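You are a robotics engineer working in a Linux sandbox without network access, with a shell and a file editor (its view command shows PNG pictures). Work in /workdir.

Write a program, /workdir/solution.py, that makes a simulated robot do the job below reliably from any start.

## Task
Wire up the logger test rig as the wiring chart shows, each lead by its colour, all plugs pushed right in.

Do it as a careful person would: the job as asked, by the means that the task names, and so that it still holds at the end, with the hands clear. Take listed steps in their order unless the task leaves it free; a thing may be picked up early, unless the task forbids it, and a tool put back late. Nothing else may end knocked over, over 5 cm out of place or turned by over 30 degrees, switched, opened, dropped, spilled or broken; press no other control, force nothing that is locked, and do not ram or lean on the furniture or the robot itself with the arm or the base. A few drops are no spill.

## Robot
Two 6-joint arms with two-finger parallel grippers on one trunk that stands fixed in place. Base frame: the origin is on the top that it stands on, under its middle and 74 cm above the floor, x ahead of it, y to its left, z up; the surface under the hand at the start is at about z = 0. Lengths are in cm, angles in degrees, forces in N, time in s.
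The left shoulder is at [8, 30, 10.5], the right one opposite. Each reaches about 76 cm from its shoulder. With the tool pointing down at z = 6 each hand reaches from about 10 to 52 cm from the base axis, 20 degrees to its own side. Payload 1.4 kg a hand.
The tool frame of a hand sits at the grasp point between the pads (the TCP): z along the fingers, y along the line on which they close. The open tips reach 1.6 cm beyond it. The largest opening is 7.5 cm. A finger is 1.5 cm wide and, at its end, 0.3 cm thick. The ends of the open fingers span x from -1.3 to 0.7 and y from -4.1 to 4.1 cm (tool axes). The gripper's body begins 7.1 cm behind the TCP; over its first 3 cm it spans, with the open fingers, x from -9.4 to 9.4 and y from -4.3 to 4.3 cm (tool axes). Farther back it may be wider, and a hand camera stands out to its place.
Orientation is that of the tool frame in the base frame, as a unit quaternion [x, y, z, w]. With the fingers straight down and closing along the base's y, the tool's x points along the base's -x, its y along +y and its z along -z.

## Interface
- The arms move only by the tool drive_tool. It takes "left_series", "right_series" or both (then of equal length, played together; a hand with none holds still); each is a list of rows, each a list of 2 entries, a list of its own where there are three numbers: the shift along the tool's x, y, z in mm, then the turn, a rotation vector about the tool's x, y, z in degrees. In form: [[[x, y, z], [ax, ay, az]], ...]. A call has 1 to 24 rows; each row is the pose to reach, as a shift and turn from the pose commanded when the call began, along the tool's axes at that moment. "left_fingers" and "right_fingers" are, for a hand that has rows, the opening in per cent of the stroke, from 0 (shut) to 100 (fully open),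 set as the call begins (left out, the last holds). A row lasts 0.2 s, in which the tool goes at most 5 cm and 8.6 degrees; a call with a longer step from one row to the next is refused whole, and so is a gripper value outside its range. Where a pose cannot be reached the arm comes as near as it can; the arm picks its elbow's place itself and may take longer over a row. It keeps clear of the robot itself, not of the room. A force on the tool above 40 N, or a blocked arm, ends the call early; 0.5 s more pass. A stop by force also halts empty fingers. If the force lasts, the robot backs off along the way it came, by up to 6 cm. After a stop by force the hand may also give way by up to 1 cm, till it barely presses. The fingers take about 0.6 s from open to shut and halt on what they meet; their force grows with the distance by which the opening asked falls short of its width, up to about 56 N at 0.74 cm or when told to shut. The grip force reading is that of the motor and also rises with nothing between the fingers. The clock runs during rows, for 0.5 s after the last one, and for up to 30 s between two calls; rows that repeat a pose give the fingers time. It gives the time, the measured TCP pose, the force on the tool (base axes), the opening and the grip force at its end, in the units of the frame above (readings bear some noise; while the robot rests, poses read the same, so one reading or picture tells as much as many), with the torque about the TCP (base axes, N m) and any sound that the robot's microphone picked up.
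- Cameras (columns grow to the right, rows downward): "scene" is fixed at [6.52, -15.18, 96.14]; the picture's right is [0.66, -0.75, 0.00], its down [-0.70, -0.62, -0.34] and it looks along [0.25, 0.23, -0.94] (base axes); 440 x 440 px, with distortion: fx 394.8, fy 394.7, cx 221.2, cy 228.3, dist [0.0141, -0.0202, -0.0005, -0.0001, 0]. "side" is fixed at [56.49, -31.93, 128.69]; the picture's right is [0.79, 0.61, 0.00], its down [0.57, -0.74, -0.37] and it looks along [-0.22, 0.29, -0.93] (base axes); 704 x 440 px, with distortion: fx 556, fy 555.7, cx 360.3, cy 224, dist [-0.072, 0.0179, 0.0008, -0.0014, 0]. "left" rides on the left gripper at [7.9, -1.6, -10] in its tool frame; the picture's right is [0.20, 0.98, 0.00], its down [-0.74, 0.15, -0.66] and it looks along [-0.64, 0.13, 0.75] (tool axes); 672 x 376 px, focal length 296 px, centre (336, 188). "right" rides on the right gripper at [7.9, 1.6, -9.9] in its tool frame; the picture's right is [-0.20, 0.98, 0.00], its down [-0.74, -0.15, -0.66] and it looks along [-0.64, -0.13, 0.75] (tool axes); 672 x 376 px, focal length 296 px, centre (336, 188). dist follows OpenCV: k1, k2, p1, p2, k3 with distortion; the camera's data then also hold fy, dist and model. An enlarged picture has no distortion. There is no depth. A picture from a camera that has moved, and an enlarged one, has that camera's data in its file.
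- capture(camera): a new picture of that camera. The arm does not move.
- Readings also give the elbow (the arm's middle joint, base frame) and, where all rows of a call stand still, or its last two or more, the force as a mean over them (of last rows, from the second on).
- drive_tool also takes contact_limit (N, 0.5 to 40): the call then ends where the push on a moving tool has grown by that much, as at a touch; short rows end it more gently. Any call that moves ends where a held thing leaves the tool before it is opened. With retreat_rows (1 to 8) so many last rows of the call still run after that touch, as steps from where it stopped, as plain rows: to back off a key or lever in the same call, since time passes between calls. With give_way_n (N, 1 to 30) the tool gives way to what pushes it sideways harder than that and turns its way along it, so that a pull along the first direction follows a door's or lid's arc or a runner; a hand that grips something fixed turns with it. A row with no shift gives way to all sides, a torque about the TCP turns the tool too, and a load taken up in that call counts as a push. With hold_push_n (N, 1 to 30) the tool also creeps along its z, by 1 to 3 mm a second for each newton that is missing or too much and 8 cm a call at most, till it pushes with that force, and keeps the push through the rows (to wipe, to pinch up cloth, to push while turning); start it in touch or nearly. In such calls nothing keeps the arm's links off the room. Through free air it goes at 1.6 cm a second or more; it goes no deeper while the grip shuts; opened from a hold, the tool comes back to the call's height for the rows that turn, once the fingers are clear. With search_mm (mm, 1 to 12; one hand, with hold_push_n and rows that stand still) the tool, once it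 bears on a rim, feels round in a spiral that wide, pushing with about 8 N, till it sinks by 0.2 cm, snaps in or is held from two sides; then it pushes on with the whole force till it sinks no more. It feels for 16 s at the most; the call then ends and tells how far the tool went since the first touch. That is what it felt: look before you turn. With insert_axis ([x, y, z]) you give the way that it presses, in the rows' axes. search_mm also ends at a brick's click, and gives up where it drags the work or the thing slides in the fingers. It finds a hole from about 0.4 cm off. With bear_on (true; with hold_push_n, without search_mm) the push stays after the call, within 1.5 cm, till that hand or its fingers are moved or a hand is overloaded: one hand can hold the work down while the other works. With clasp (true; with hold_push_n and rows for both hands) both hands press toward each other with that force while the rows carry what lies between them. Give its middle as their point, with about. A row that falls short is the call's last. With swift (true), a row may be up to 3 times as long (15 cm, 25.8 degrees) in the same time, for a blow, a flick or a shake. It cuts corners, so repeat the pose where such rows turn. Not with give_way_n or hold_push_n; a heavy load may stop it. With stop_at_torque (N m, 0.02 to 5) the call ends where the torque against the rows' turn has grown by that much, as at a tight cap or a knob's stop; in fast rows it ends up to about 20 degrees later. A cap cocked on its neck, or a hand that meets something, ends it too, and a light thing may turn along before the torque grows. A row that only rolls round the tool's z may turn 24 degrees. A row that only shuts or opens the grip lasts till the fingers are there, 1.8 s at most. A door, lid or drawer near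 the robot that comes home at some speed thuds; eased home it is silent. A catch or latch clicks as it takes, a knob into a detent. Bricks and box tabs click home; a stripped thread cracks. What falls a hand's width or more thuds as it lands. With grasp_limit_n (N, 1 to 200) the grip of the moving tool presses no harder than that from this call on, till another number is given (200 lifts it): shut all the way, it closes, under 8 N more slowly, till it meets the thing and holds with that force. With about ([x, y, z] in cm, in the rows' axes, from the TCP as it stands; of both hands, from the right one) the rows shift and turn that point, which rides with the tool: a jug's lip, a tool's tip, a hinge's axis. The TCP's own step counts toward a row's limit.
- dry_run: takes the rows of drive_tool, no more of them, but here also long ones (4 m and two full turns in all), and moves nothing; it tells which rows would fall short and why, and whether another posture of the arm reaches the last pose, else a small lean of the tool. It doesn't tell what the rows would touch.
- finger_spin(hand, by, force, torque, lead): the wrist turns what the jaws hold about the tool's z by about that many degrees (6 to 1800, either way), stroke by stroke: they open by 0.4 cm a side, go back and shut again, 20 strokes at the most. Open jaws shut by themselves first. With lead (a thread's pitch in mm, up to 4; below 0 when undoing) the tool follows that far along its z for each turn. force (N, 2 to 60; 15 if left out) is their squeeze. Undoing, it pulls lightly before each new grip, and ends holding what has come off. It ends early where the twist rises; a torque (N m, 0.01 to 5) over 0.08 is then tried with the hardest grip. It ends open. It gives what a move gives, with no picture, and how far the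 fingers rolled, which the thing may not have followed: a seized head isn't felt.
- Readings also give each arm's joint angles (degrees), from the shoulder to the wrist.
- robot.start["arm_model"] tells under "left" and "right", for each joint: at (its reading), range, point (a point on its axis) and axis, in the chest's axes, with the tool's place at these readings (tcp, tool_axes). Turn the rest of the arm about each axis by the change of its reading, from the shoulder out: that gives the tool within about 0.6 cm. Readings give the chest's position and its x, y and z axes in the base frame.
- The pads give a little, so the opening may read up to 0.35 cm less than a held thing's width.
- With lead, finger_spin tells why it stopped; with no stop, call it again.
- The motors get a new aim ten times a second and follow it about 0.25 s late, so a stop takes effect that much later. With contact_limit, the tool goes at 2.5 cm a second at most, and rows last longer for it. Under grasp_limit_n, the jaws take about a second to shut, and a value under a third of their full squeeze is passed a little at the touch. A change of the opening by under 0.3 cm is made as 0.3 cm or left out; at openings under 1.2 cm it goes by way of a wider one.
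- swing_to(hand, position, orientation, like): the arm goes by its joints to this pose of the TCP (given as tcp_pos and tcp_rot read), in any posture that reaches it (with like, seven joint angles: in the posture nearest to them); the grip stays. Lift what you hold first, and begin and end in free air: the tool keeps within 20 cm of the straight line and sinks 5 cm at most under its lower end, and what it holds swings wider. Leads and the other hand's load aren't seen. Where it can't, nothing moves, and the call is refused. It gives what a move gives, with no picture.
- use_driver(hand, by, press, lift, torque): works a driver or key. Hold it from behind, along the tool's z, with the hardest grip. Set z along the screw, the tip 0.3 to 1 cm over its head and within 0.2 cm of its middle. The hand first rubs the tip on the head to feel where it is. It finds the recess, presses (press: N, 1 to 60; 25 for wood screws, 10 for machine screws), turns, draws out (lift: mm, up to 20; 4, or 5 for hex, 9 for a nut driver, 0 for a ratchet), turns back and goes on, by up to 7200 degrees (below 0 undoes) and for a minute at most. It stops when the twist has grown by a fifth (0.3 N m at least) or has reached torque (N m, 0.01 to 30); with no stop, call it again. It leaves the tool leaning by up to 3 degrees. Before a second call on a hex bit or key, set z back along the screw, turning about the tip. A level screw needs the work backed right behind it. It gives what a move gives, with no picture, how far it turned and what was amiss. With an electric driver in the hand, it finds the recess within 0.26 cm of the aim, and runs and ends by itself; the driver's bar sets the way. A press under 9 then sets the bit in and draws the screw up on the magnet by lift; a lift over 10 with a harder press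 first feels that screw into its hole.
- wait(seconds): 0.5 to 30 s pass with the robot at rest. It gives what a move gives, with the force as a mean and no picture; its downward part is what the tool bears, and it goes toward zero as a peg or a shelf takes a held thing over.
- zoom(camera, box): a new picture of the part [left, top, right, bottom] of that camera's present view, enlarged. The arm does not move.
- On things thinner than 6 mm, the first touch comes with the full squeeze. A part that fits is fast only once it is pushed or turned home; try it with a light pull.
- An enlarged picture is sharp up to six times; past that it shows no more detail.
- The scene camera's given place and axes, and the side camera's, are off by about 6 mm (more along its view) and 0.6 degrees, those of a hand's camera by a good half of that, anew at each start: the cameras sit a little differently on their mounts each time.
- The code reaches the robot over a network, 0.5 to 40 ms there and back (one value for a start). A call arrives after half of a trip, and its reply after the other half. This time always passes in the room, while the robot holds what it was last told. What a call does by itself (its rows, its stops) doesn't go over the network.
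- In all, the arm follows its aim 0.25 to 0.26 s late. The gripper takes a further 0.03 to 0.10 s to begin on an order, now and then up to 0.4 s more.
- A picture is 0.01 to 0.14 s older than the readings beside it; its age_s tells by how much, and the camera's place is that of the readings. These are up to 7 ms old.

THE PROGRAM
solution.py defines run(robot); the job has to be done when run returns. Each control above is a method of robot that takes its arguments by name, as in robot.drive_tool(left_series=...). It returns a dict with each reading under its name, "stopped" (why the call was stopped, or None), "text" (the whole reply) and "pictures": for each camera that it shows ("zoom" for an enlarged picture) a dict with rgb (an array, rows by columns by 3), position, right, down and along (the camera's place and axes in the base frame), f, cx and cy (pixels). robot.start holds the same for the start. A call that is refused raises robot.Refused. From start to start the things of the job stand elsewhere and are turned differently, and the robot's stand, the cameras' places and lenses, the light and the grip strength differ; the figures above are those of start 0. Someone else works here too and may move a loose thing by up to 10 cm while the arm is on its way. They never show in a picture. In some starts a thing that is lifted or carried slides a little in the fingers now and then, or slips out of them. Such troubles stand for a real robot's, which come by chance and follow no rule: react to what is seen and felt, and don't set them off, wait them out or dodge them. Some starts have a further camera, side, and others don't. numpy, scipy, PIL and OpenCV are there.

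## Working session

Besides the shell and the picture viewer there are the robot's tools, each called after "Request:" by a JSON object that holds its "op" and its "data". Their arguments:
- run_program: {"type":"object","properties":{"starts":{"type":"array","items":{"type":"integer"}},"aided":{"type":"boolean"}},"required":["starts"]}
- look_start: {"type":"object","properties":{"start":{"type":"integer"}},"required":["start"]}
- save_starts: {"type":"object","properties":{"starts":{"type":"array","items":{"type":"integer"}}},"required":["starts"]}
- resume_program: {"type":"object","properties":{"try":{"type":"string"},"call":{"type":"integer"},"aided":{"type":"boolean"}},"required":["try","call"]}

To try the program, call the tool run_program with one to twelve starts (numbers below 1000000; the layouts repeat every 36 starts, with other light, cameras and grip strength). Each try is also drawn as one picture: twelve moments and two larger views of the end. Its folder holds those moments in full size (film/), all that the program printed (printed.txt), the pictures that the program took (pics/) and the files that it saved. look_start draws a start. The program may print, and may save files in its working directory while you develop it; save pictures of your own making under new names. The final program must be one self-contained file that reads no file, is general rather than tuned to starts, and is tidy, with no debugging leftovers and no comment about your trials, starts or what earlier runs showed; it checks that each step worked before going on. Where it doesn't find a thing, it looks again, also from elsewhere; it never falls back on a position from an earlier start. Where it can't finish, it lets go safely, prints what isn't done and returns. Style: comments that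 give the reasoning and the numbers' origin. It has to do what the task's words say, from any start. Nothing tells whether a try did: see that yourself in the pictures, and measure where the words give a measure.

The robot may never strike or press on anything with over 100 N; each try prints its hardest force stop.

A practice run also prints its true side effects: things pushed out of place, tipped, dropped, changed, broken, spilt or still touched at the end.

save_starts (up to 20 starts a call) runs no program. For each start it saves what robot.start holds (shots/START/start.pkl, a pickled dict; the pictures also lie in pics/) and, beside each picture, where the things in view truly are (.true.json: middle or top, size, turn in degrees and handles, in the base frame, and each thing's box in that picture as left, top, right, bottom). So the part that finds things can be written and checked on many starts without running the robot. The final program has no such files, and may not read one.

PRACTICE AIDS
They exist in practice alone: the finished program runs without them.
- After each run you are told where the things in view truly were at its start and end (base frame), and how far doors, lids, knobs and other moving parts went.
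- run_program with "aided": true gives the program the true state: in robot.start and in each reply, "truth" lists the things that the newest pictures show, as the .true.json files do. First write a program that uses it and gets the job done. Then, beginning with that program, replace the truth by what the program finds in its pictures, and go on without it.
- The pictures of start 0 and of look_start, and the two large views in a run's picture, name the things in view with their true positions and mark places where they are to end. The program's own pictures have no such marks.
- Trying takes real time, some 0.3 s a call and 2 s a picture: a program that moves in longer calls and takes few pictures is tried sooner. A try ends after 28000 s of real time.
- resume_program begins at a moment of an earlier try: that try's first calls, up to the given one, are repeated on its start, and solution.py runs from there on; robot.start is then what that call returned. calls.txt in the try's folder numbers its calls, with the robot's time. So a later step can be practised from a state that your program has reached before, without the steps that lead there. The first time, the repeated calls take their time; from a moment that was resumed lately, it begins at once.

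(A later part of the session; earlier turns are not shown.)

Request:
{"op": "run_program", "data": {"starts": [79,115,125,130,140,118,139,135,109,113,121,132], "aided": true}}

```text
start 79: the program ran to its end; ended at 6750 s after 6925 calls; force stops 0; side effects: none; picture: runs/035_start79/film.png
truly, at the start (base frame, cm): red patch lead middle [22.3, 29.3, 0.3]; red patch plug middle [32.6, 28.2, 0.6], turned -104.0 degrees; red patch plug middle [31.6, 24.5, 0.6], turned -107.0 degrees; black patch lead middle [30.2, 11.2, 0.3]; black patch plug middle [40.8, 11.4, 0.6], turned -99.0 degrees; black patch plug middle [40.0, 7.4, 0.6], turned -104.0 degrees; blue patch lead middle [20.2, 34.3, 0.4]; blue patch plug middle [30.5, 36.2, 0.6], turned -89.0 degrees; blue patch plug middle [30.6, 32.3, 0.6], turned -94.0 degrees; yellow patch lead middle [29.4, 15.2, 0.3]; yellow patch plug middle [38.7, 19.6, 0.6], turned -77.0 degrees; yellow patch plug middle [40.1, 15.8, 0.6], turned -81.0 degrees; green patch lead middle [21.7, -8.6, 0.3]; green patch plug middle [32.1, -7.1, 0.6], turned -93.0 degrees; green patch plug middle [31.9, -11.1, 0.6], turned -93.0 degrees; orange patch lead middle [30.5, 0.4, 0.3]
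truly, at the end (base frame, cm): red patch lead middle [42.3, 31.2, 4.0]; red patch plug middle [46.3, 40.6, 4.6], turned -88.0 degrees; red patch plug middle [46.8, 22.2, 4.6], turned -89.0 degrees; black patch lead middle [38.7, 23.7, 3.0]; black patch plug middle [44.1, 13.8, 0.7], turned 125.0 degrees; black patch plug middle [46.4, 37.2, 4.6], turned -89.0 degrees; blue patch lead middle [38.8, 21.6, 3.5]; blue patch plug middle [46.8, 15.4, 4.6], turned -89.0 degrees; blue patch plug middle [46.6, 31.4, 4.6], turned -88.0 degrees; yellow patch lead middle [40.8, 14.9, 1.7]; yellow patch plug middle [47.1, 12.1, 4.6], turned 91.0 degrees; yellow patch plug middle [42.2, 21.9, 0.7], turned -92.0 degrees; green patch lead middle [44.7, -2.9, 6.5]; green patch plug middle [47.1, 8.6, 4.6], turned -88.0 degrees; green patch plug middle [47.5, -7.4, 4.6], turned -89.0 degrees; orange patch lead middle [41.0, 5.8, 2.9]
Not done: the red plug in SUPPLY PWR, the black plug in SUPPLY GND, the blue plug in SENSOR SDA, the yellow plug in SENSOR SCL, the red plug in LOGGER PWR, the black plug in LOGGER GND, the blue plug in LOGGER SDA, the yellow plug in LOGGER SCL, the green plug in LOGGER TX, the orange plug in LOGGER RX, the white plug in LOGGER PPS, the orange plug in RECEIVER TX, the green plug in RECEIVER RX, the white plug in RECEIVER PPS.

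start 115: the program ran to its end; ended at 952 s after 922 calls; force stops 0; side effects: none; picture: runs/035_start115/film.png
truly, at the start (base frame, cm): red patch lead middle [22.3, 29.3, 0.3]; red patch plug middle [32.6, 28.2, 0.6], turned -104.0 degrees; red patch plug middle [31.6, 24.5, 0.6], turned -107.0 degrees; black patch lead middle [30.2, 11.2, 0.3]; black patch plug middle [40.8, 11.4, 0.6], turned -99.0 degrees; black patch plug middle [40.0, 7.4, 0.6], turned -104.0 degrees; blue patch lead middle [20.2, 34.3, 0.4]; blue patch plug middle [30.5, 36.2, 0.6], turned -89.0 degrees; blue patch plug middle [30.6, 32.3, 0.6], turned -94.0 degrees; yellow patch lead middle [29.4, 15.2, 0.3]; yellow patch plug middle [38.7, 19.6, 0.6], turned -77.0 degrees; yellow patch plug middle [40.1, 15.8, 0.6], turned -81.0 degrees; green patch lead middle [21.7, -8.6, 0.3]; green patch plug middle [32.1, -7.1, 0.6], turned -93.0 degrees; green patch plug middle [31.9, -11.1, 0.6], turned -93.0 degrees; orange patch lead middle [30.5, 0.4, 0.3]
truly, at the end (base frame, cm): red patch lead middle [36.0, 31.4, 2.4]; red patch plug middle [44.7, 40.7, 4.6], turned -89.0 degrees; red patch plug middle [44.9, 22.3, 4.6], turned -90.0 degrees; black patch lead middle [37.3, 25.3, 3.5]; black patch plug middle [45.0, 18.9, 4.6], turned -89.0 degrees; black patch plug middle [44.8, 37.3, 4.6], turned -89.0 degrees; blue patch lead middle [36.7, 23.4, 3.2]; blue patch plug middle [45.0, 15.5, 4.6], turned -90.0 degrees; blue patch plug middle [44.8, 31.5, 4.6], turned -89.0 degrees; yellow patch lead middle [35.9, 20.8, 3.2]; yellow patch plug middle [44.9, 28.1, 4.6], turned -89.0 degrees; yellow patch plug middle [45.1, 12.1, 4.6], turned -90.0 degrees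; green patch lead middle [35.8, -0.1, 3.0]; green patch plug middle [45.1, 8.7, 4.6], turned -89.0 degrees; green patch plug middle [45.3, -7.3, 4.6], turned -89.0 degrees; orange patch lead middle [35.3, 0.5, 2.5]
All 14 plugs are right in.

start 125: the program ran to its end; ended at 992 s after 945 calls; force stops 0; side effects: none; picture: runs/035_start125/film.png
truly, at the start (base frame, cm): red patch lead middle [19.0, 18.0, 0.3]; red patch plug middle [28.7, 22.8, 0.6], turned -71.0 degrees; red patch plug middle [29.0, 19.3, 0.6], turned -73.0 degrees; black patch lead middle [20.9, 1.3, 0.3]; black patch plug middle [29.9, 6.8, 0.6], turned -65.0 degrees; black patch plug middle [30.6, 4.1, 0.6], turned -63.0 degrees; blue patch lead middle [34.8, 34.9, 0.3]; blue patch plug middle [45.1, 36.9, 0.6], turned -90.0 degrees; blue patch plug middle [45.1, 32.9, 0.6], turned -90.0 degrees; yellow patch lead middle [23.9, 13.4, 0.4]; yellow patch plug middle [34.1, 15.4, 0.6], turned -90.0 degrees; yellow patch plug middle [34.1, 11.4, 0.6], turned -90.0 degrees; green patch lead middle [23.9, -28.6, 0.3]; green patch plug middle [32.4, -22.4, 0.6], turned -65.0 degrees; green patch plug middle [34.1, -26.1, 0.6], turned -65.0 degrees; orange patch lead middle [23.8, -3.4, 0.3]
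truly, at the end (base frame, cm): red patch lead middle [30.8, 14.9, 3.2]; red patch plug middle [38.4, 26.8, 4.6], turned -87.0 degrees; red patch plug middle [38.9, 8.4, 4.6], turned -88.0 degrees; black patch lead middle [33.3, 10.0, 4.1]; black patch plug middle [38.5, 23.4, 4.6], turned -87.0 degrees; black patch plug middle [39.1, 5.0, 4.6], turned -88.0 degrees; blue patch lead middle [30.2, 9.7, 4.3]; blue patch plug middle [39.1, 1.6, 4.6], turned -88.0 degrees; blue patch plug middle [38.7, 17.6, 4.6], turned -88.0 degrees; yellow patch lead middle [30.6, 8.0, 2.8]; yellow patch plug middle [38.8, 14.2, 4.6], turned -88.0 degrees; yellow patch plug middle [39.2, -1.7, 4.6], turned -89.0 degrees; green patch lead middle [30.3, -14.5, 2.9]; green patch plug middle [39.3, -5.2, 4.6], turned -88.0 degrees; green patch plug middle [39.8, -21.2, 4.6], turned -88.0 degrees; orange patch lead middle [34.1, -7.5, 4.1]
All 14 plugs are right in.

start 130: the program ran to its end; ended at 881 s after 888 calls; force stops 0; side effects: none; picture: runs/035_start130/film.png
truly, at the start (base frame, cm): red patch lead middle [28.7, 22.7, 0.3]; red patch plug middle [39.3, 23.6, 0.6], turned -103.0 degrees; red patch plug middle [38.4, 19.7, 0.6], turned -103.0 degrees; black patch lead middle [26.1, 5.5, 0.3]; black patch plug middle [36.4, 7.8, 0.6], turned -88.0 degrees; black patch plug middle [36.5, 3.8, 0.6], turned -88.0 degrees; blue patch lead middle [22.5, 27.5, 0.3]; blue patch plug middle [32.9, 29.4, 0.6], turned -91.0 degrees; blue patch plug middle [32.8, 25.4, 0.6], turned -91.0 degrees; yellow patch lead middle [28.4, 13.6, 0.3]; yellow patch plug middle [38.6, 16.2, 0.6], turned -87.0 degrees; yellow patch plug middle [38.8, 12.2, 0.6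], turned -87.0 degrees; green patch lead middle [25.9, -22.4, 0.3]; green patch plug middle [35.3, -17.7, 0.6], turned -74.0 degrees; green patch plug middle [36.3, -21.5, 0.6], turned -74.0 degrees; orange patch lead middle [25.3, -5.0, 0.3]
truly, at the end (base frame, cm): red patch lead middle [34.1, 23.6, 2.6]; red patch plug middle [42.7, 33.6, 4.6], turned -88.0 degrees; red patch plug middle [43.3, 15.2, 4.6], turned -88.0 degrees; black patch lead middle [34.8, 20.6, 3.1]; black patch plug middle [43.5, 11.9, 4.6], turned -88.0 degrees; black patch plug middle [42.8, 30.2, 4.6], turned -87.0 degrees; blue patch lead middle [34.4, 18.2, 3.1]; blue patch plug middle [43.0, 24.4, 4.6], turned -88.0 degrees; blue patch plug middle [43.6, 8.5, 4.6], turned -88.0 degrees; yellow patch lead middle [34.2, 12.6, 2.5]; yellow patch plug middle [43.1, 21.0, 4.6], turned -88.0 degrees; yellow patch plug middle [43.7, 5.1, 4.6], turned -88.0 degrees; green patch lead middle [35.3, -7.2, 3.7]; green patch plug middle [44.5, -14.3, 4.6], turned -88.0 degrees; green patch plug middle [43.9, 1.6, 4.6], turned -88.0 degrees; orange patch lead middle [34.3, -5.9, 2.6]
All 14 plugs are right in.

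start 140: the program ran to its end; ended at 1035 s after 985 calls; force stops 0; side effects: none; picture: runs/035_start140/film.png
truly, at the start (base frame, cm): red patch lead middle [19.0, 34.8, 0.3]; red patch plug middle [29.4, 34.8, 0.6], turned -101.0 degrees; red patch plug middle [28.7, 30.9, 0.6], turned -101.0 degrees; black patch lead middle [21.1, 11.9, 0.3]; black patch plug middle [30.3, 17.0, 0.6], turned -72.0 degrees; black patch plug middle [31.5, 13.2, 0.6], turned -74.0 degrees; blue patch lead middle [32.0, 45.6, 0.3]; blue patch plug middle [41.8, 49.5, 0.6], turned -79.0 degrees; blue patch plug middle [42.5, 45.5, 0.6], turned -79.0 degrees; yellow patch lead middle [21.1, 23.7, 0.3]; yellow patch plug middle [31.3, 26.0, 0.6], turned -88.0 degrees; yellow patch plug middle [31.5, 22.0, 0.6], turned -88.0 degrees; green patch lead middle [23.8, -18.1, 0.3]; green patch plug middle [32.6, -12.4, 0.6], turned -68.0 degrees; green patch plug middle [34.1, -16.1, 0.6], turned -68.0 degrees; orange patch lead middle [22.7, 7.1, 0.3]
truly, at the end (base frame, cm): red patch lead middle [28.7, 28.4, 2.4]; red patch plug middle [37.6, 37.5, 4.6], turned -90.0 degrees; red patch plug middle [37.6, 19.2, 4.6], turned -90.0 degrees; black patch lead middle [32.8, 20.6, 4.0]; black patch plug middle [37.6, 15.8, 4.6], turned -90.0 degrees; black patch plug middle [37.6, 34.1, 4.6], turned -88.0 degrees; blue patch lead middle [29.5, 20.4, 3.1]; blue patch plug middle [37.6, 12.4, 4.6], turned -90.0 degrees; blue patch plug middle [37.6, 28.3, 4.6], turned -90.0 degrees; yellow patch lead middle [28.4, 16.9, 2.3]; yellow patch plug middle [37.6, 24.9, 4.6], turned -90.0 degrees; yellow patch plug middle [37.6, 9.0, 4.6], turned -90.0 degrees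; green patch lead middle [28.3, -3.3, 2.9]; green patch plug middle [37.6, 5.5, 4.6], turned -89.0 degrees; green patch plug middle [37.7, -10.5, 4.6], turned -90.0 degrees; orange patch lead middle [32.9, 3.7, 4.1]
All 14 plugs are right in.

start 118: the program ran to its end; ended at 962 s after 950 calls; force stops 0; side effects: none; picture: runs/035_start118/film.png
truly, at the start (base frame, cm): red patch lead middle [27.0, 22.2, 0.3]; red patch plug middle [37.4, 23.2, 0.6], turned -95.0 degrees; red patch plug middle [37.0, 19.2, 0.6], turned -95.0 degrees; black patch lead middle [25.1, 3.7, 0.3]; black patch plug middle [34.8, 7.8, 0.6], turned -78.0 degrees; black patch plug middle [35.6, 3.9, 0.6], turned -78.0 degrees; blue patch lead middle [28.4, 34.9, 0.3]; blue patch plug middle [38.6, 37.3, 0.6], turned -88.0 degrees; blue patch plug middle [38.8, 33.3, 0.6], turned -88.0 degrees; yellow patch lead middle [28.9, 13.4, 0.3]; yellow patch plug middle [39.1, 15.4, 0.6], turned -90.0 degrees; yellow patch plug middle [39.1, 11.4, 0.6], turned -90.0 degrees; green patch lead middle [27.1, -17.7, 0.3]; green patch plug middle [37.6, -19.2, 0.6], turned -109.0 degrees; green patch plug middle [36.2, -23.0, 0.6], turned -109.0 degrees; orange patch lead middle [24.8, -1.2, 0.6]
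truly, at the end (base frame, cm): red patch lead middle [34.7, 18.2, 2.4]; red patch plug middle [43.9, 27.2, 4.6], turned -91.0 degrees; red patch plug middle [43.3, 8.8, 4.6], turned -92.0 degrees; black patch lead middle [34.7, 15.6, 2.6]; black patch plug middle [43.8, 23.8, 4.6], turned -92.0 degrees; black patch plug middle [43.2, 5.4, 4.6], turned -92.0 degrees; blue patch lead middle [35.2, 10.3, 3.2]; blue patch plug middle [43.1, 2.0, 4.6], turned -92.0 degrees; blue patch plug middle [43.6, 18.0, 4.6], turned -92.0 degrees; yellow patch lead middle [34.0, 6.9, 2.3]; yellow patch plug middle [43.5, 14.6, 4.6], turned -92.0 degrees; yellow patch plug middle [43.0, -1.4, 4.6], turned -92.0 degrees; green patch lead middle [33.7, -13.6, 2.9]; green patch plug middle [42.9, -4.8, 4.6], turned -92.0 degrees; green patch plug middle [42.4, -20.8, 4.6], turned -92.0 degrees; orange patch lead middle [33.2, -13.2, 3.0]
All 14 plugs are right in.

start 139: the program ran to its end; ended at 903 s after 868 calls; force stops 0; side effects: none; picture: runs/035_start139/film.png
truly, at the start (base frame, cm): red patch lead middle [25.9, 32.2, 0.3]; red patch plug middle [36.3, 34.0, 0.6], turned -91.0 degrees; red patch plug middle [36.2, 30.0, 0.6], turned -91.0 degrees; black patch lead middle [23.2, 13.7, 0.3]; black patch plug middle [33.7, 15.9, 0.6], turned -83.0 degrees; black patch plug middle [33.4, 12.5, 0.6], turned -90.0 degrees; blue patch lead middle [23.3, 40.1, 0.3]; blue patch plug middle [33.3, 43.5, 0.6], turned -83.0 degrees; blue patch plug middle [33.8, 39.5, 0.6], turned -83.0 degrees; yellow patch lead middle [25.5, 22.3, 0.3]; yellow patch plug middle [35.3, 26.1, 0.6], turned -80.0 degrees; yellow patch plug middle [36.0, 22.2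, 0.6], turned -80.0 degrees; green patch lead middle [26.2, -13.6, 0.3]; green patch plug middle [35.1, -8.1, 0.6], turned -69.0 degrees; green patch plug middle [36.6, -11.8, 0.6], turned -69.0 degrees; orange patch lead middle [20.3, 7.6, 0.3]
truly, at the end (base frame, cm): red patch lead middle [31.2, 33.9, 2.6]; red patch plug middle [40.2, 42.6, 4.6], turned -90.0 degrees; red patch plug middle [40.0, 24.2, 4.6], turned -91.0 degrees; black patch lead middle [33.0, 29.7, 3.2]; black patch plug middle [40.0, 20.8, 4.6], turned -91.0 degrees; black patch plug middle [40.2, 39.2, 4.6], turned -90.0 degrees; blue patch lead middle [32.0, 28.2, 2.6]; blue patch plug middle [40.1, 33.4, 4.6], turned -91.0 degrees; blue patch plug middle [39.9, 17.4, 4.6], turned -91.0 degrees; yellow patch lead middle [32.9, 25.0, 3.1]; yellow patch plug middle [40.1, 30.0, 4.6], turned -91.0 degrees; yellow patch plug middle [39.9, 14.0, 4.6], turned -92.0 degrees; green patch lead middle [31.9, 2.5, 2.9]; green patch plug middle [39.7, -5.4, 4.6], turned -91.0 degrees; green patch plug middle [39.8, 10.6, 4.6], turned -91.0 degrees; orange patch lead middle [30.1, 3.7, 2.3]
All 14 plugs are right in.

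start 135: the program ran to its end; ended at 888 s after 865 calls; force stops 0; side effects: none; picture: runs/035_start135/film.png
truly, at the start (base frame, cm): red patch lead middle [20.6, 18.7, 0.3]; red patch plug middle [31.1, 19.8, 0.6], turned -95.0 degrees; red patch plug middle [30.7, 15.8, 0.6], turned -95.0 degrees; black patch lead middle [23.0, 3.1, 0.3]; black patch plug middle [33.5, 2.5, 0.6], turned -104.0 degrees; black patch plug middle [32.6, -1.4, 0.6], turned -104.0 degrees; blue patch lead middle [22.3, 30.0, 0.3]; blue patch plug middle [32.7, 31.2, 0.6], turned -95.0 degrees; blue patch plug middle [32.4, 27.2, 0.6], turned -95.0 degrees; yellow patch lead middle [22.6, 9.5, 0.3]; yellow patch plug middle [32.8, 11.7, 0.6], turned -89.0 degrees; yellow patch plug middle [32.9, 7.7, 0.6], turned -89.0 degrees; green patch lead middle [21.0, -29.2, 0.3]; green patch plug middle [30.2, -24.1, 0.6], turned -72.0 degrees; green patch plug middle [31.4, -28.0, 0.6], turned -72.0 degrees; orange patch lead middle [22.1, -4.1, 0.3]
truly, at the end (base frame, cm): red patch lead middle [29.0, 13.5, 2.5]; red patch plug middle [37.6, 22.4, 4.6], turned -89.0 degrees; red patch plug middle [38.0, 4.0, 4.6], turned -89.0 degrees; black patch lead middle [30.4, 9.5, 2.9]; black patch plug middle [38.0, 0.6, 4.6], turned -89.0 degrees; black patch plug middle [37.7, 19.0, 4.6], turned -88.0 degrees; blue patch lead middle [29.8, 5.2, 3.3]; blue patch plug middle [38.1, -2.8, 4.6], turned -89.0 degrees; blue patch plug middle [37.8, 13.2, 4.6], turned -89.0 degrees; yellow patch lead middle [28.8, 2.8, 2.6]; yellow patch plug middle [37.8, 9.8, 4.6], turned -89.0 degrees; yellow patch plug middle [38.1, -6.2, 4.6], turned -89.0 degrees; green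 patch lead middle [30.2, -19.7, 3.1]; green patch plug middle [38.2, -9.6, 4.6], turned -89.0 degrees; green patch plug middle [38.5, -25.6, 4.6], turned -89.0 degrees; orange patch lead middle [30.1, -19.5, 3.3]
All 14 plugs are right in.

start 109: the program ran to its end; ended at 1040 s after 1030 calls; force stops 0; side effects: none; picture: runs/035_start109/film.png
truly, at the start (base frame, cm): red patch lead middle [19.5, 20.0, 0.3]; red patch plug middle [29.9, 19.1, 0.6], turned -106.0 degrees; red patch plug middle [28.8, 15.3, 0.6], turned -106.0 degrees; black patch lead middle [22.6, 1.3, 0.4]; black patch plug middle [33.1, 2.1, 0.6], turned -92.0 degrees; black patch plug middle [32.7, -1.8, 0.6], turned -98.0 degrees; blue patch lead middle [23.7, 30.2, 0.3]; blue patch plug middle [34.2, 29.3, 0.6], turned -106.0 degrees; blue patch plug middle [33.1, 25.5, 0.6], turned -106.0 degrees; yellow patch lead middle [19.3, 6.0, 0.4]; yellow patch plug middle [28.8, 10.5, 0.6], turned -74.0 degrees; yellow patch plug middle [29.7, 6.6, 0.6], turned -79.0 degrees; green patch lead middle [22.3, -33.7, 0.3]; green patch plug middle [30.1, -27.0, 0.6], turned -54.0 degrees; green patch plug middle [32.4, -30.2, 0.6], turned -54.0 degrees; orange patch lead middle [19.9, -9.8, 0.3]
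truly, at the end (base frame, cm): red patch lead middle [31.1, 17.2, 2.6]; red patch plug middle [40.1, 26.4, 4.6], turned -90.0 degrees; red patch plug middle [40.1, 8.0, 4.6], turned -90.0 degrees; black patch lead middle [33.2, 11.7, 4.7]; black patch plug middle [40.0, 4.5, 4.6], turned -89.0 degrees; black patch plug middle [40.0, 22.9, 4.6], turned -88.0 degrees; blue patch lead middle [32.3, 9.5, 2.7]; blue patch plug middle [40.1, 1.2, 4.6], turned -91.0 degrees; blue patch plug middle [40.1, 17.2, 4.6], turned -90.0 degrees; yellow patch lead middle [32.5, 7.9, 3.6]; yellow patch plug middle [40.1, 13.8, 4.6], turned -90.0 degrees; yellow patch plug middle [40.0, -2.2, 4.6], turned -91.0 degrees; green patch lead middle [32.0, -13.7, 3.4]; green patch plug middle [40.0, -21.6, 4.6], turned -90.0 degrees; green patch plug middle [40.0, -5.6, 4.6], turned -90.0 degrees; orange patch lead middle [30.2, -13.5, 2.4]
All 14 plugs are right in.

start 113: the program ran to its end; ended at 1029 s after 1003 calls; force stops 0; side effects: none; picture: runs/035_start113/film.png
truly, at the start (base frame, cm): red patch lead middle [29.8, 14.2, 0.3]; red patch plug middle [40.3, 14.2, 0.6], turned -101.0 degrees; red patch plug middle [39.6, 10.3, 0.6], turned -101.0 degrees; black patch lead middle [26.4, -6.8, 0.3]; black patch plug middle [36.5, -3.8, 0.6], turned -85.0 degrees; black patch plug middle [36.8, -7.8, 0.6], turned -85.0 degrees; blue patch lead middle [26.4, 24.3, 0.3]; blue patch plug middle [36.9, 24.7, 0.6], turned -99.0 degrees; blue patch plug middle [36.3, 20.7, 0.6], turned -99.0 degrees; yellow patch lead middle [31.2, 3.7, 0.3]; yellow patch plug middle [41.7, 4.2, 0.6], turned -99.0 degrees; yellow patch plug middle [41.1, 0.2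, 0.6], turned -99.0 degrees; green patch lead middle [30.6, -34.8, 0.3]; green patch plug middle [40.5, -31.1, 0.6], turned -81.0 degrees; green patch plug middle [41.1, -35.1, 0.6], turned -81.0 degrees; orange patch lead middle [30.4, -15.7, 0.3]
truly, at the end (base frame, cm): red patch lead middle [37.1, 9.6, 2.5]; red patch plug middle [45.9, 19.5, 4.6], turned -90.0 degrees; red patch plug middle [45.7, 1.1, 4.6], turned -91.0 degrees; black patch lead middle [36.8, 7.0, 2.5]; black patch plug middle [45.8, 16.1, 4.6], turned -91.0 degrees; black patch plug middle [45.7, -2.3, 4.6], turned -91.0 degrees; blue patch lead middle [37.6, 2.4, 3.4]; blue patch plug middle [45.6, -5.7, 4.6], turned -91.0 degrees; blue patch plug middle [45.8, 10.3, 4.6], turned -90.0 degrees; yellow patch lead middle [38.3, -0.5, 2.8]; yellow patch plug middle [45.6, -9.1, 4.6], turned -91.0 degrees; yellow patch plug middle [45.8, 6.9, 4.6], turned -90.0 degrees; green patch lead middle [37.0, -20.6, 2.9]; green patch plug middle [45.4, -28.5, 4.6], turned -91.0 degrees; green patch plug middle [45.6, -12.5, 4.6], turned -90.0 degrees; orange patch lead middle [35.7, -19.4, 2.6]
All 14 plugs are right in.

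start 121: the program ran to its end; ended at 834 s after 842 calls; force stops 0; side effects: none; picture: runs/035_start121/film.png
truly, at the start (base frame, cm): red patch lead middle [24.4, 30.9, 0.3]; red patch plug middle [34.8, 29.2, 0.6], turned -110.0 degrees; red patch plug middle [33.4, 25.4, 0.6], turned -110.0 degrees; black patch lead middle [27.1, 7.0, 0.3]; black patch plug middle [36.4, 11.9, 0.6], turned -74.0 degrees; black patch plug middle [37.5, 8.0, 0.6], turned -74.0 degrees; blue patch lead middle [33.5, 43.4, 0.3]; blue patch plug middle [44.1, 43.0, 0.6], turned -103.0 degrees; blue patch plug middle [43.1, 39.1, 0.6], turned -103.0 degrees; yellow patch lead middle [25.9, 16.8, 0.3]; yellow patch plug middle [35.8, 20.3, 0.6], turned -81.0 degrees; yellow patch plug middle [36.4, 16.4, 0.6], turned -81.0 degrees; green patch lead middle [24.3, -18.3, 0.3]; green patch plug middle [34.5, -15.7, 0.6], turned -87.0 degrees; green patch plug middle [34.7, -19.7, 0.6], turned -87.0 degrees; orange patch lead middle [23.6, -0.4, 0.3]
truly, at the end (base frame, cm): red patch lead middle [34.3, 23.3, 2.5]; red patch plug middle [42.7, 33.0, 4.6], turned -87.0 degrees; red patch plug middle [43.6, 14.6, 4.6], turned -87.0 degrees; black patch lead middle [35.7, 20.0, 3.4]; black patch plug middle [43.8, 11.2, 4.6], turned -88.0 degrees; black patch plug middle [42.9, 29.6, 4.6], turned -87.0 degrees; blue patch lead middle [35.3, 15.5, 3.4]; blue patch plug middle [44.0, 7.8, 4.6], turned -87.0 degrees; blue patch plug middle [43.2, 23.8, 4.6], turned -87.0 degrees; yellow patch lead middle [34.5, 11.9, 2.4]; yellow patch plug middle [43.3, 20.4, 4.6], turned -87.0 degrees; yellow patch plug middle [44.1, 4.4, 4.6], turned -87.0 degrees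; green patch lead middle [35.5, -8.5, 2.7]; green patch plug middle [44.3, 1.0, 4.6], turned -87.0 degrees; green patch plug middle [45.1, -15.0, 4.6], turned -87.0 degrees; orange patch lead middle [34.7, -7.6, 2.8]
All 14 plugs are right in.

start 132: the program ran to its end; ended at 853 s after 859 calls; force stops 0; side effects: none; picture: runs/035_start132/film.png
truly, at the start (base frame, cm): red patch lead middle [18.8, 15.2, 0.3]; red patch plug middle [28.7, 18.6, 0.6], turned -82.0 degrees; red patch plug middle [29.2, 14.6, 0.6], turned -82.0 degrees; black patch lead middle [25.3, -2.8, 0.3]; black patch plug middle [35.1, 0.8, 0.6], turned -81.0 degrees; black patch plug middle [35.8, -3.1, 0.6], turned -81.0 degrees; blue patch lead middle [20.2, 31.4, 0.3]; blue patch plug middle [30.7, 30.7, 0.6], turned -105.0 degrees; blue patch plug middle [29.7, 26.8, 0.6], turned -105.0 degrees; yellow patch lead middle [25.0, 7.4, 0.3]; yellow patch plug middle [35.3, 9.2, 0.6], turned -91.0 degrees; yellow patch plug middle [35.2, 5.2, 0.6], turned -91.0 degrees; green patch lead middle [24.5, -27.0, 0.3]; green patch plug middle [34.0, -22.5, 0.6], turned -76.0 degrees; green patch plug middle [35.0, -26.4, 0.6], turned -76.0 degrees; orange patch lead middle [23.8, -9.1, 0.3]
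truly, at the end (base frame, cm): red patch lead middle [30.8, 16.3, 2.4]; red patch plug middle [39.6, 25.5, 4.6], turned -90.0 degrees; red patch plug middle [39.7, 7.1, 4.6], turned -90.0 degrees; black patch lead middle [33.6, 13.0, 4.2]; black patch plug middle [39.6, 22.1, 4.6], turned -89.0 degrees; black patch plug middle [39.7, 3.7, 4.6], turned -90.0 degrees; blue patch lead middle [31.2, 8.7, 3.4]; blue patch plug middle [39.7, 0.3, 4.6], turned -90.0 degrees; blue patch plug middle [39.6, 16.3, 4.6], turned -90.0 degrees; yellow patch lead middle [30.5, 4.7, 2.3]; yellow patch plug middle [39.7, 12.9, 4.6], turned -90.0 degrees; yellow patch plug middle [39.7, -3.1, 4.6], turned -90.0 degrees; green patch lead middle [30.5, -15.1, 2.8]; green patch plug middle [39.8, -6.5, 4.6], turned -89.0 degrees; green patch plug middle [39.9, -22.5, 4.6], turned -90.0 degrees; orange patch lead middle [29.9, -14.7, 2.5]
All 14 plugs are right in.
```

```bash
cd /workdir/dev; grep -n "TROUBLE\|MISS" ../runs/035_start79/notes.txt | awk '{$1="";print}' | cut -c1-90 | sort | uniq -c | sort -rn | head -12; grep "plan\|TROUBLE\|MISS\|aside\|round\|inspect" ../runs/035_start79/notes.txt | sed -e 's/  */ /g' | cut -c1-130 | head -90; grep -c MISS ../runs/035_*/notes.txt
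```

```text
     11  TROUBLE white a lead has caught
     10  TROUBLE yellow the plug was not where it had been seen
     10  TROUBLE orange the plug was not where it had been seen
     10  TROUBLE green the plug was not where it had been seen
     10  TROUBLE blue the plug was not where it had been seen
      9  TROUBLE black the plug was not where it had been seen
      8  TROUBLE white the plug was not where it had been seen
      8  TROUBLE red the plug was not where it had been seen
      4  TROUBLE yellow the plug lies where no hand gets at it
      3  TROUBLE yellow something holds the hand off
      3  TROUBLE yellow a lead has caught
      3  TROUBLE white a lead has caught on the pin
47 plan LOGGER RX left plugging [35. 1.8 0. 16. 2.6] -2 cost 0.30 1.80
86 inspect LOGGER RX 1.31 0.79 1.00
105 plan RECEIVER TX right plugging [35. 1.8 0. 0. 2.6] 0 cost 0.00 0.00
140 inspect RECEIVER TX 1.32 0.83 1.00
156 plan SENSOR SDA left plugging [35. 1.8 0. 0. 2.6] 2 cost 0.00 0.00
191 inspect SENSOR SDA 1.32 0.82 1.00
210 plan LOGGER PPS right plugging [35. 1.8 0. 0. 2.6] -4 cost 0.00 0.00
248 inspect LOGGER PPS 1.32 0.86 0.99
268 plan LOGGER GND left plugging [35. 1.8 15. 16. 3.12] 0 cost 0.61 0.89
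303 inspect LOGGER GND 1.33 0.73 0.96
321 plan SUPPLY PWR left plugging [35. 1.8 0. -8. 2.6] 0 cost 0.13 0.42
359 inspect SUPPLY PWR 1.32 0.83 1.00
377 plan LOGGER PWR left plugging [35. 1.8 0. 0. 2.6] 0 cost 0.00 0.00
415 inspect LOGGER PWR 1.32 0.84 1.00
430 plan LOGGER SCL left cable [35. 4. 0. 0. 2.05] -2 cost 2.43 5.48
439 aside [-4.44 1.76 0.6 ] 0.00 1.58
442 TROUBLE yellow a lead has caught
460 plan LOGGER SCL left plugging [42. 2.1 0. -8. 2.6] 0 cost 3.48 5.81
497 TROUBLE yellow a lead has caught on the pin
521 TROUBLE yellow the plug was not where it had been seen
536 plan SUPPLY GND left cable [ 35. 7.5 0. -12. 1.4] 2 cost 2.71 7.24
552 TROUBLE black the fingers did not close on the plug alone
569 plan SUPPLY GND left cable [ 35. 7.5 -45. 12. 3.46] 0 cost 3.80 6.70
581 TROUBLE black the fingers did not close on the plug alone
598 plan SUPPLY GND left plugging [35. 2.1 0. 16. 2.05] 2 cost 2.64 4.61
653 inspect SUPPLY GND 1.31 0.76 0.97
674 plan SENSOR SCL left cable [ 20. 6.2 0. -12. 1.4] -6 cost 4.93 2.08
678 TROUBLE yellow the plug has moved
696 plan LOGGER TX left plugging [ 35. 1.8 0. -16. 2.05] -2 cost 2.09 2.92
754 inspect LOGGER TX 1.32 0.86 1.00
774 plan RECEIVER RX left plugging [35. 1.8 0. 0. 2.6] 0 cost 0.00 0.00
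828 inspect RECEIVER RX 1.38 0.84 1.00
844 plan RECEIVER PPS left plugging [42. 1.8 15. 16. 2.57] 2 cost 1.28 2.78
869 TROUBLE white a lead has caught
888 plan RECEIVER PPS right plugging [42. 2.1 0. 16. 2.05] -2 cost 1.41 2.55
918 TROUBLE white a lead has caught
939 plan RECEIVER PPS right cable [35. 4. 0. 24. 1.4] -20 cost 2.30 4.01
947 aside [-15.1 -11.07 0.6 ] 0.00 0.91
952 TROUBLE white a lead has caught
972 plan RECEIVER PPS right plugging [42. 1.8 0. 16. 2.05] -20 cost 2.81 4.06
1002 TROUBLE white a lead has caught
1023 plan RECEIVER PPS right cable [ 35. 5. -22. 12. 2.8] -20 cost 3.59 4.95
1031 aside [ -7.22 -21.89 0.6 ] 1.21 1.59
1035 TROUBLE white a lead has caught
1055 plan RECEIVER PPS right plugging [42. 2.1 0. 0. 2.6] -20 cost 1.27 2.16
1086 TROUBLE white a lead has caught
1105 plan RECEIVER PPS right plugging [42. 1.8 0. 8. 2.6] 0 cost 1.96 3.29
1134 TROUBLE white a lead has caught
1153 plan RECEIVER PPS right plugging [ 42. 2.1 15. -16. 3.12] 0 cost 2.68 3.83
1189 TROUBLE white a lead has caught
1212 TROUBLE yellow the plug was not where it had been seen
1233 TROUBLE yellow the plug was not where it had been seen
1254 TROUBLE yellow the plug was not where it had been seen
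1275 TROUBLE yellow the plug was not where it had been seen
1296 TROUBLE yellow the plug was not where it had been seen
1317 TROUBLE yellow the plug was not where it had been seen
1332 plan LOGGER SDA left plugging [35. 1.8 0. 0. 2.6] 0 cost 0.00 0.00
1379 inspect LOGGER SDA 1.37 0.84 1.00
1382 inspect SUPPLY PWR 1.27 0.79 1.00
1385 inspect SUPPLY GND 1.27 0.82 0.95
1388 inspect SUPPLY GND 1.25 0.83 0.97
1391 inspect SUPPLY GND 1.27 0.81 0.96
1394 inspect SENSOR SDA 1.30 0.76 1.00
1397 inspect SENSOR SCL 1.58 0.31 0.00
1400 inspect SENSOR SCL 1.47 0.28 0.00
1403 inspect SENSOR SCL 1.48 0.33 0.00
1406 inspect LOGGER PWR 1.24 0.78 1.00
1409 inspect LOGGER PWR 1.23 0.79 1.00
1412 inspect LOGGER PWR 1.23 0.76 1.00
1415 inspect LOGGER GND 1.26 0.76 0.96
1418 inspect LOGGER GND 1.28 0.79 0.98
1421 inspect LOGGER GND 1.25 0.76 0.97
1424 inspect LOGGER SDA 1.34 0.82 1.00
1427 inspect LOGGER SCL 0.98 0.79 1.00
1430 inspect LOGGER SCL 0.99 0.81 1.00
1433 inspect LOGGER SCL 1.01 0.79 1.00
1436 inspect LOGGER TX 1.28 0.81 1.00
1439 inspect LOGGER RX 1.27 0.70 1.00
1442 inspect LOGGER RX 1.29 0.80 1.00
1445 inspect LOGGER PPS 1.30 0.82 0.99
1449 inspect RECEIVER TX 1.28 0.80 0.99
1452 inspect RECEIVER RX 1.28 0.80 1.00
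1455 inspect RECEIVER PPS 1.57 0.28 0.00
1458 inspect RECEIVER PPS 1.47 0.23 0.00
1461 inspect RECEIVER PPS 1.65 0.31 0.03
1461 round 11
1465 inspect LOGGER SCL 0.95 0.80 1.00
1468 inspect LOGGER SCL 0.99 0.81 1.00
1471 inspect LOGGER SCL 0.98 0.79 1.00
1487 inspect LOGGER SCL 1.28 0.72 1.00
../runs/035_start109/notes.txt:0
../runs/035_start113/notes.txt:0
../runs/035_start115/notes.txt:0
../runs/035_start118/notes.txt:0
../runs/035_start121/notes.txt:0
../runs/035_start125/notes.txt:0
../runs/035_start130/notes.txt:0
../runs/035_start132/notes.txt:0
../runs/035_start135/notes.txt:0
../runs/035_start139/notes.txt:0
../runs/035_start140/notes.txt:0
../runs/035_start79/notes.txt:2
```

View /workdir/runs/035_start79/film.png

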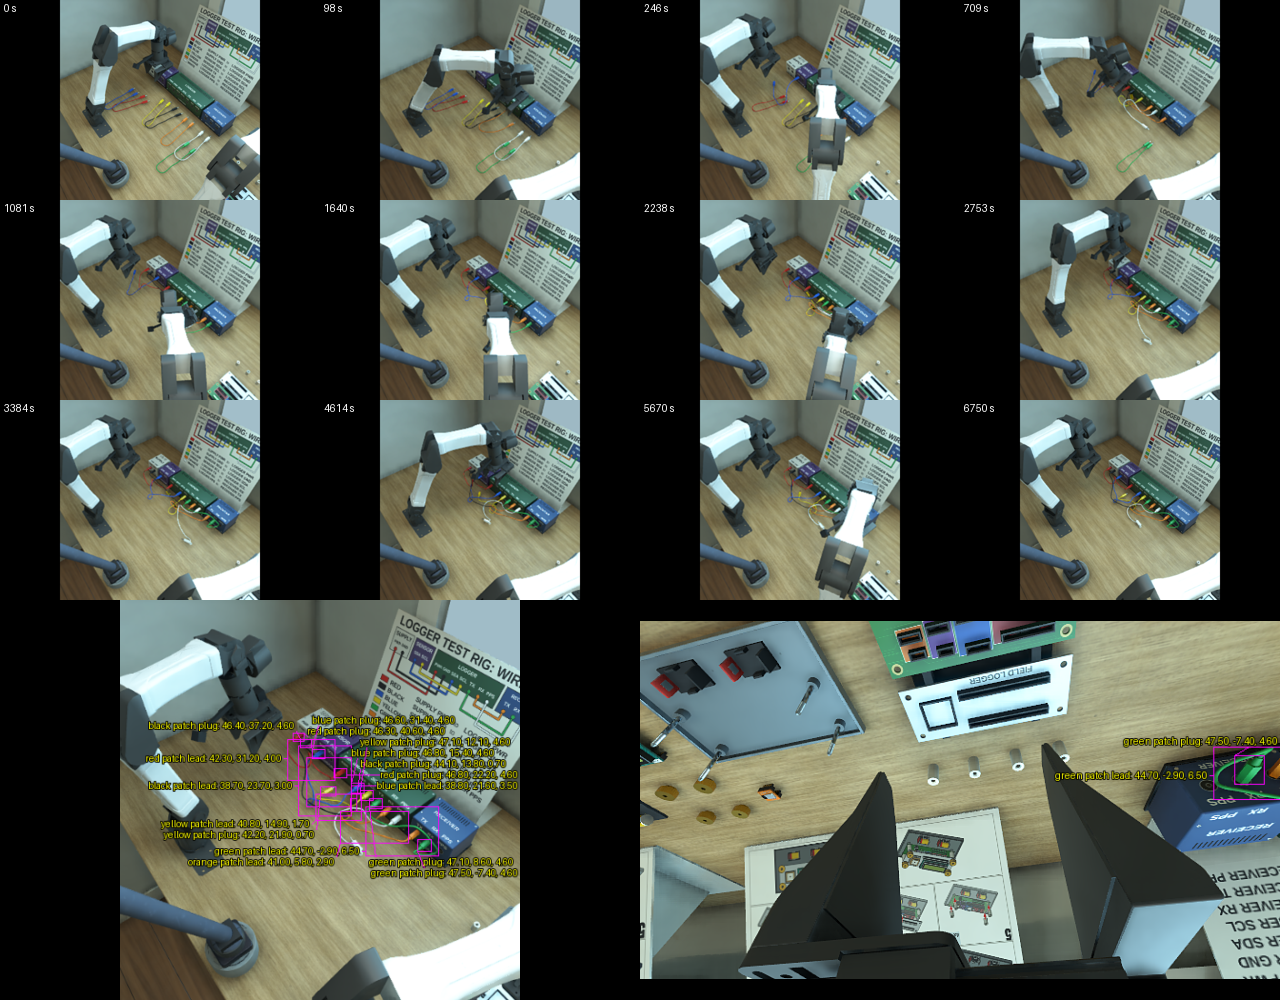

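```bash
cd /workdir/dev; grep "plan\|TROUBLE\|MISS\|round" ../runs/035_start79/notes.txt | sed -e 's/  */ /g' | cut -c1-110 | awk '$1>1461' | head -75; grep inspect ../runs/035_start79/notes.txt | tail -45 | awk '{printf "%s %s %s %s %s %s; ",$1,$3,$4,$5,$6,$7}'
```

```text
1512 plan RECEIVER PPS right plugging [42. 1.8 0. -8. 2.6] 0 cost 2.95 3.93
1545 TROUBLE white a lead has caught
1570 TROUBLE white the plug was not where it had been seen
1595 TROUBLE white the plug was not where it had been seen
1610 TROUBLE yellow the plug was not where it had been seen
1625 TROUBLE yellow the plug was not where it had been seen
1643 TROUBLE yellow the plug was not where it had been seen
1667 plan SENSOR SCL left cable [ 35. 7.5 0. -24. 1.4] -4 cost 6.74 2.23
1673 TROUBLE yellow something holds the hand off
1693 TROUBLE yellow the plug lies where no hand gets at it
1711 TROUBLE yellow the plug lies where no hand gets at it
1729 TROUBLE yellow the plug lies where no hand gets at it
1747 TROUBLE yellow the plug lies where no hand gets at it
1790 plan RECEIVER PPS right body [ 35. 1.2 180. 28. 2.05] 0 cost 3.48 2.43
1802 TROUBLE white a lead has caught
1820 plan RECEIVER PPS left cable [ 0. 4. 45. 0. 3.46] 0 cost 4.70 2.58
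1835 TROUBLE white something holds the hand off
1857 plan RECEIVER PPS right body [ 0. 2.2 0. -28. 2.05] 20 cost 5.52 2.95
1879 TROUBLE white a lead has caught
1905 plan RECEIVER PPS right plugging [ 42. 2.1 0. -16. 2.05] 0 cost 2.46 2.98
1945 TROUBLE white a lead has caught on the pin
1971 plan RECEIVER PPS right plugging [42. 2.1 0. 0. 2.6] -20 cost 2.31 2.33
2043 TROUBLE white the pin did not find RECEIVER PPS
2062 plan RECEIVER PPS right plugging [ 35. 1.8 0. -16. 2.05] 0 cost 3.23 3.52
2109 TROUBLE white a lead has caught on the pin
2129 plan RECEIVER PPS right plugging [35. 1.8 0. -8. 2.05] 0 cost 3.18 3.37
2201 TROUBLE white the pin did not find RECEIVER PPS
2322 round 2
2496 TROUBLE blue the plug was not where it had been seen
2599 TROUBLE green the plug was not where it had been seen
2627 TROUBLE orange the plug was not where it had been seen
2732 TROUBLE green the plug was not where it had been seen
2756 TROUBLE green the plug was not where it had been seen
2861 TROUBLE green the plug was not where it had been seen
2888 TROUBLE green the plug was not where it had been seen
2924 TROUBLE green the plug was not where it had been seen
3029 TROUBLE green the plug was not where it had been seen
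3134 TROUBLE green the plug was not where it had been seen
3239 TROUBLE green the plug was not where it had been seen
3346 TROUBLE green the plug was not where it had been seen
3381 TROUBLE orange the plug was not where it had been seen
3449 TROUBLE orange the plug was not where it had been seen
3471 plan LOGGER SCL left cable [ 20. 6.2 0. -12. 1.4] 0 cost 8.07 2.15
3485 TROUBLE yellow a lead has caught
3529 TROUBLE orange the plug was not where it had been seen
3550 TROUBLE orange the plug was not where it had been seen
3638 TROUBLE orange the plug was not where it had been seen
3659 plan LOGGER SCL right cable [ 35. 5. 0. -12. 1.4] 2 cost 9.47 2.05
3666 TROUBLE yellow something holds the hand off
3690 plan LOGGER SCL right cable [ 35. 7.5 0. -24. 1.4] 2 cost 8.80 3.42
3697 TROUBLE yellow something holds the hand off
3721 plan LOGGER SCL left body [ 0. 2.2 180. 14. 2.05] 2 cost 9.24 2.85
3736 TROUBLE yellow a lead has caught
3760 plan LOGGER SCL left cable [ 35. 4. 0. -12. 1.4] 6 cost 9.41 2.39
3876 TROUBLE blue the plug was not where it had been seen
3971 TROUBLE blue the plug was not where it had been seen
4065 TROUBLE black the plug was not where it had been seen
4161 TROUBLE blue the plug was not where it had been seen
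4256 TROUBLE blue the plug was not where it had been seen
4350 TROUBLE blue the plug was not where it had been seen
4445 TROUBLE blue the plug was not where it had been seen
4541 TROUBLE blue the plug was not where it had been seen
4635 TROUBLE blue the plug was not where it had been seen
4731 TROUBLE blue the plug was not where it had been seen
4790 TROUBLE orange the plug was not where it had been seen
4831 TROUBLE orange the plug was not where it had been seen
4934 TROUBLE orange the plug was not where it had been seen
5038 TROUBLE orange the plug was not where it had been seen
5059 TROUBLE white the plug was not where it had been seen
5084 TROUBLE white the plug was not where it had been seen
5111 TROUBLE white the plug was not where it had been seen
5137 plan LOGGER PPS right cable [ 35. 6.2 0. -12. 2.05] 0 cost 1.90 3.02
5149 TROUBLE white the fingers did not close on the plug alone
5177 TROUBLE white the plug was not where it had been seen
5243 plan LOGGER PPS right plugging [35. 1.8 0. -8. 2.05] 0 cost 2.45 2.89
2359 SUPPLY GND 1.50 0.29 0.81; 2362 SUPPLY GND 1.28 0.24 0.72; 2365 SUPPLY GND 1.24 0.28 0.69; 6800 SUPPLY PWR 1.45 0.32 0.79; 6803 SUPPLY PWR 1.43 0.28 0.83; 6806 SUPPLY PWR 1.49 0.36 0.75; 6809 SUPPLY GND 1.37 0.32 0.83; 6812 SUPPLY GND 0.12 0.27 0.34; 6815 SUPPLY GND 1.21 0.30 0.69; 6818 SENSOR SDA 1.50 0.34 0.74; 6821 SENSOR SDA 1.13 0.24 0.58; 6824 SENSOR SDA 1.15 0.29 0.50; 6827 SENSOR SCL 0.35 0.28 0.00; 6830 SENSOR SCL 0.33 0.22 0.00; 6833 SENSOR SCL 0.40 0.25 0.00; 6836 LOGGER PWR 0.44 0.35 0.38; 6839 LOGGER PWR 0.46 0.32 0.50; 6842 LOGGER PWR 1.45 0.30 0.67; 6845 LOGGER GND 0.45 0.15 0.08; 6848 LOGGER GND 0.47 0.18 0.01; 6851 LOGGER GND 0.41 0.21 0.03; 6854 LOGGER SDA 0.52 0.30 0.37; 6857 LOGGER SDA 0.46 0.28 0.42; 6860 LOGGER SDA 0.46 0.29 0.39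; 6863 LOGGER SCL 0.72 0.30 0.46; 6866 LOGGER SCL 0.48 0.31 0.37; 6869 LOGGER SCL 0.62 0.30 0.46; 6872 LOGGER TX 0.91 0.27 0.46; 6875 LOGGER TX 0.53 0.30 0.44; 6878 LOGGER TX 0.30 0.29 0.29; 6881 LOGGER RX 0.93 0.31 0.41; 6884 LOGGER RX 0.51 0.26 0.43; 6887 LOGGER RX 0.75 0.27 0.36; 6890 LOGGER PPS 1.00 0.29 0.33; 6893 LOGGER PPS 0.83 0.27 0.31; 6896 LOGGER PPS 1.00 0.27 0.32; 6900 RECEIVER TX 0.86 0.33 0.38; 6903 RECEIVER TX 0.96 0.28 0.53; 6906 RECEIVER TX 0.73 0.30 0.44; 6909 RECEIVER RX 0.91 0.27 0.46; 6912 RECEIVER RX 0.67 0.29 0.38; 6915 RECEIVER RX 0.87 0.23 0.50; 6918 RECEIVER PPS 0.62 0.16 0.00; 6921 RECEIVER PPS 1.49 0.16 0.00; 6924 RECEIVER PPS 1.05 0.23 0.00; 
```

```bash
cd /workdir/dev; python3 L.py 035_start79 3 0.75 420,450,510,530,590,665,690,765,835; sed -n '/^415 /,/^536 /p' ../runs/035_start79/notes.txt | sed -e 's/  */ /g' | cut -c1-150
```

```text
415 inspect LOGGER PWR 1.32 0.84 1.00
418 find yellow [(1.48, [-1.4, 5.9]), (1.45, [-3.4, 11.6]), (0.99, [-8.1, 7.4])]
430 study yellow [-4.44 10.76 0.6 ] 37.95 0.02 0.86 1.00
430 way True 0.04 [0. 0. 0.] [-0.75 0. 1. ]
430 plan LOGGER SCL left cable [35. 4. 0. 0. 2.05] -2 cost 2.43 5.48
434 perch 0.76 0.92 [ 0.02 -0.08 -0.02 0.11 0.51 -0.79]
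439 closed 0.48 [ 0.05 0.08 -0.2 ] [0.02 0.32 0.28 0.22 0.01 0.09]
439 aside [-4.44 1.76 0.6 ] 0.00 1.58
442 lag 2.15 [-7.23 4.11 2.32]
442 TROUBLE yellow a lead has caught
448 find yellow [(1.44, [-3.2, 11.4]), (1.37, [-1.8, 5.8])]
460 study yellow [-4.2 10.59 0.62] 36.49 0.03 0.90 1.00
460 way True 2.40 [0. 0. 0.] [-0.62 -1. 1. ]
460 plan LOGGER SCL left plugging [42. 2.1 0. -8. 2.6] 0 cost 3.48 5.81
464 perch 0.86 1.00 [-0.11 -0.08 -0.05 -0.58 0.77 -0.59]
473 closed 1.02 [ 0.59 -0.37 0.49] [ 0.47 0.14 0.51 1.43 -0.05 0.2 ]
473 way True 0.91 [0. 0. 0.] [-0.22 -0.71 1. ]
474 lag 0.72 [-5.41 9.93 2.32]
479 grip 0.97 [ 0.17 -0.13 -0.01 -11.2 -6.96 -5.28]
479 room 0.86 0
487 grip 0.95 [ 0.03 0.01 -0.02 -0.15 -0.09 0.36]
490 tap LOGGER SCL [ 0.34 -0.05 0.16] 0
491 in 0.84 [-0.02 0.19]
492 push (9, 11, 14, 14, 10, 8) [ 1.73 -0.12 1.01] stopped in row 6 (left hand): the held thing left the tool; the commanded pose is now the measured 
493 push (9, 13, 16, 16, 12, 8) [ 2.47 -0.28 1.35] 
494 push (9, 15, 18, 18, 14, 8) [ 2.47 -0.31 1.22] 
495 push (9, 18, 21, 21, 17, 8) [ 2.47 -0.38 1.28] 
496 push (6, 3, 1, 0) [ 1.97 -0.25 0.72] 
497 TROUBLE yellow a lead has caught on the pin
503 find yellow [(1.25, [-1.9, 6.0]), (1.07, [-1.7, -0.9])]
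506 find yellow [(1.54, [-1.8, 6.0]), (1.07, [-1.7, -0.9]), (0.75, [-1.8, -3.0])]
509 find yellow [(1.54, [-1.8, 6.0]), (1.07, [-1.7, -0.9]), (0.95, [-7.1, 1.5]), (0.75, [-1.8, -3.0])]
521 study yellow [-3. -0.69 0.6 ] -7.95 0.01 0.00 1.00
521 TROUBLE yellow the plug was not where it had been seen
524 find black [(1.37, [-1.4, -7.1])]
536 study black [-2.68 -7.04 0.58] -4.55 0.02 0.79 1.00
```

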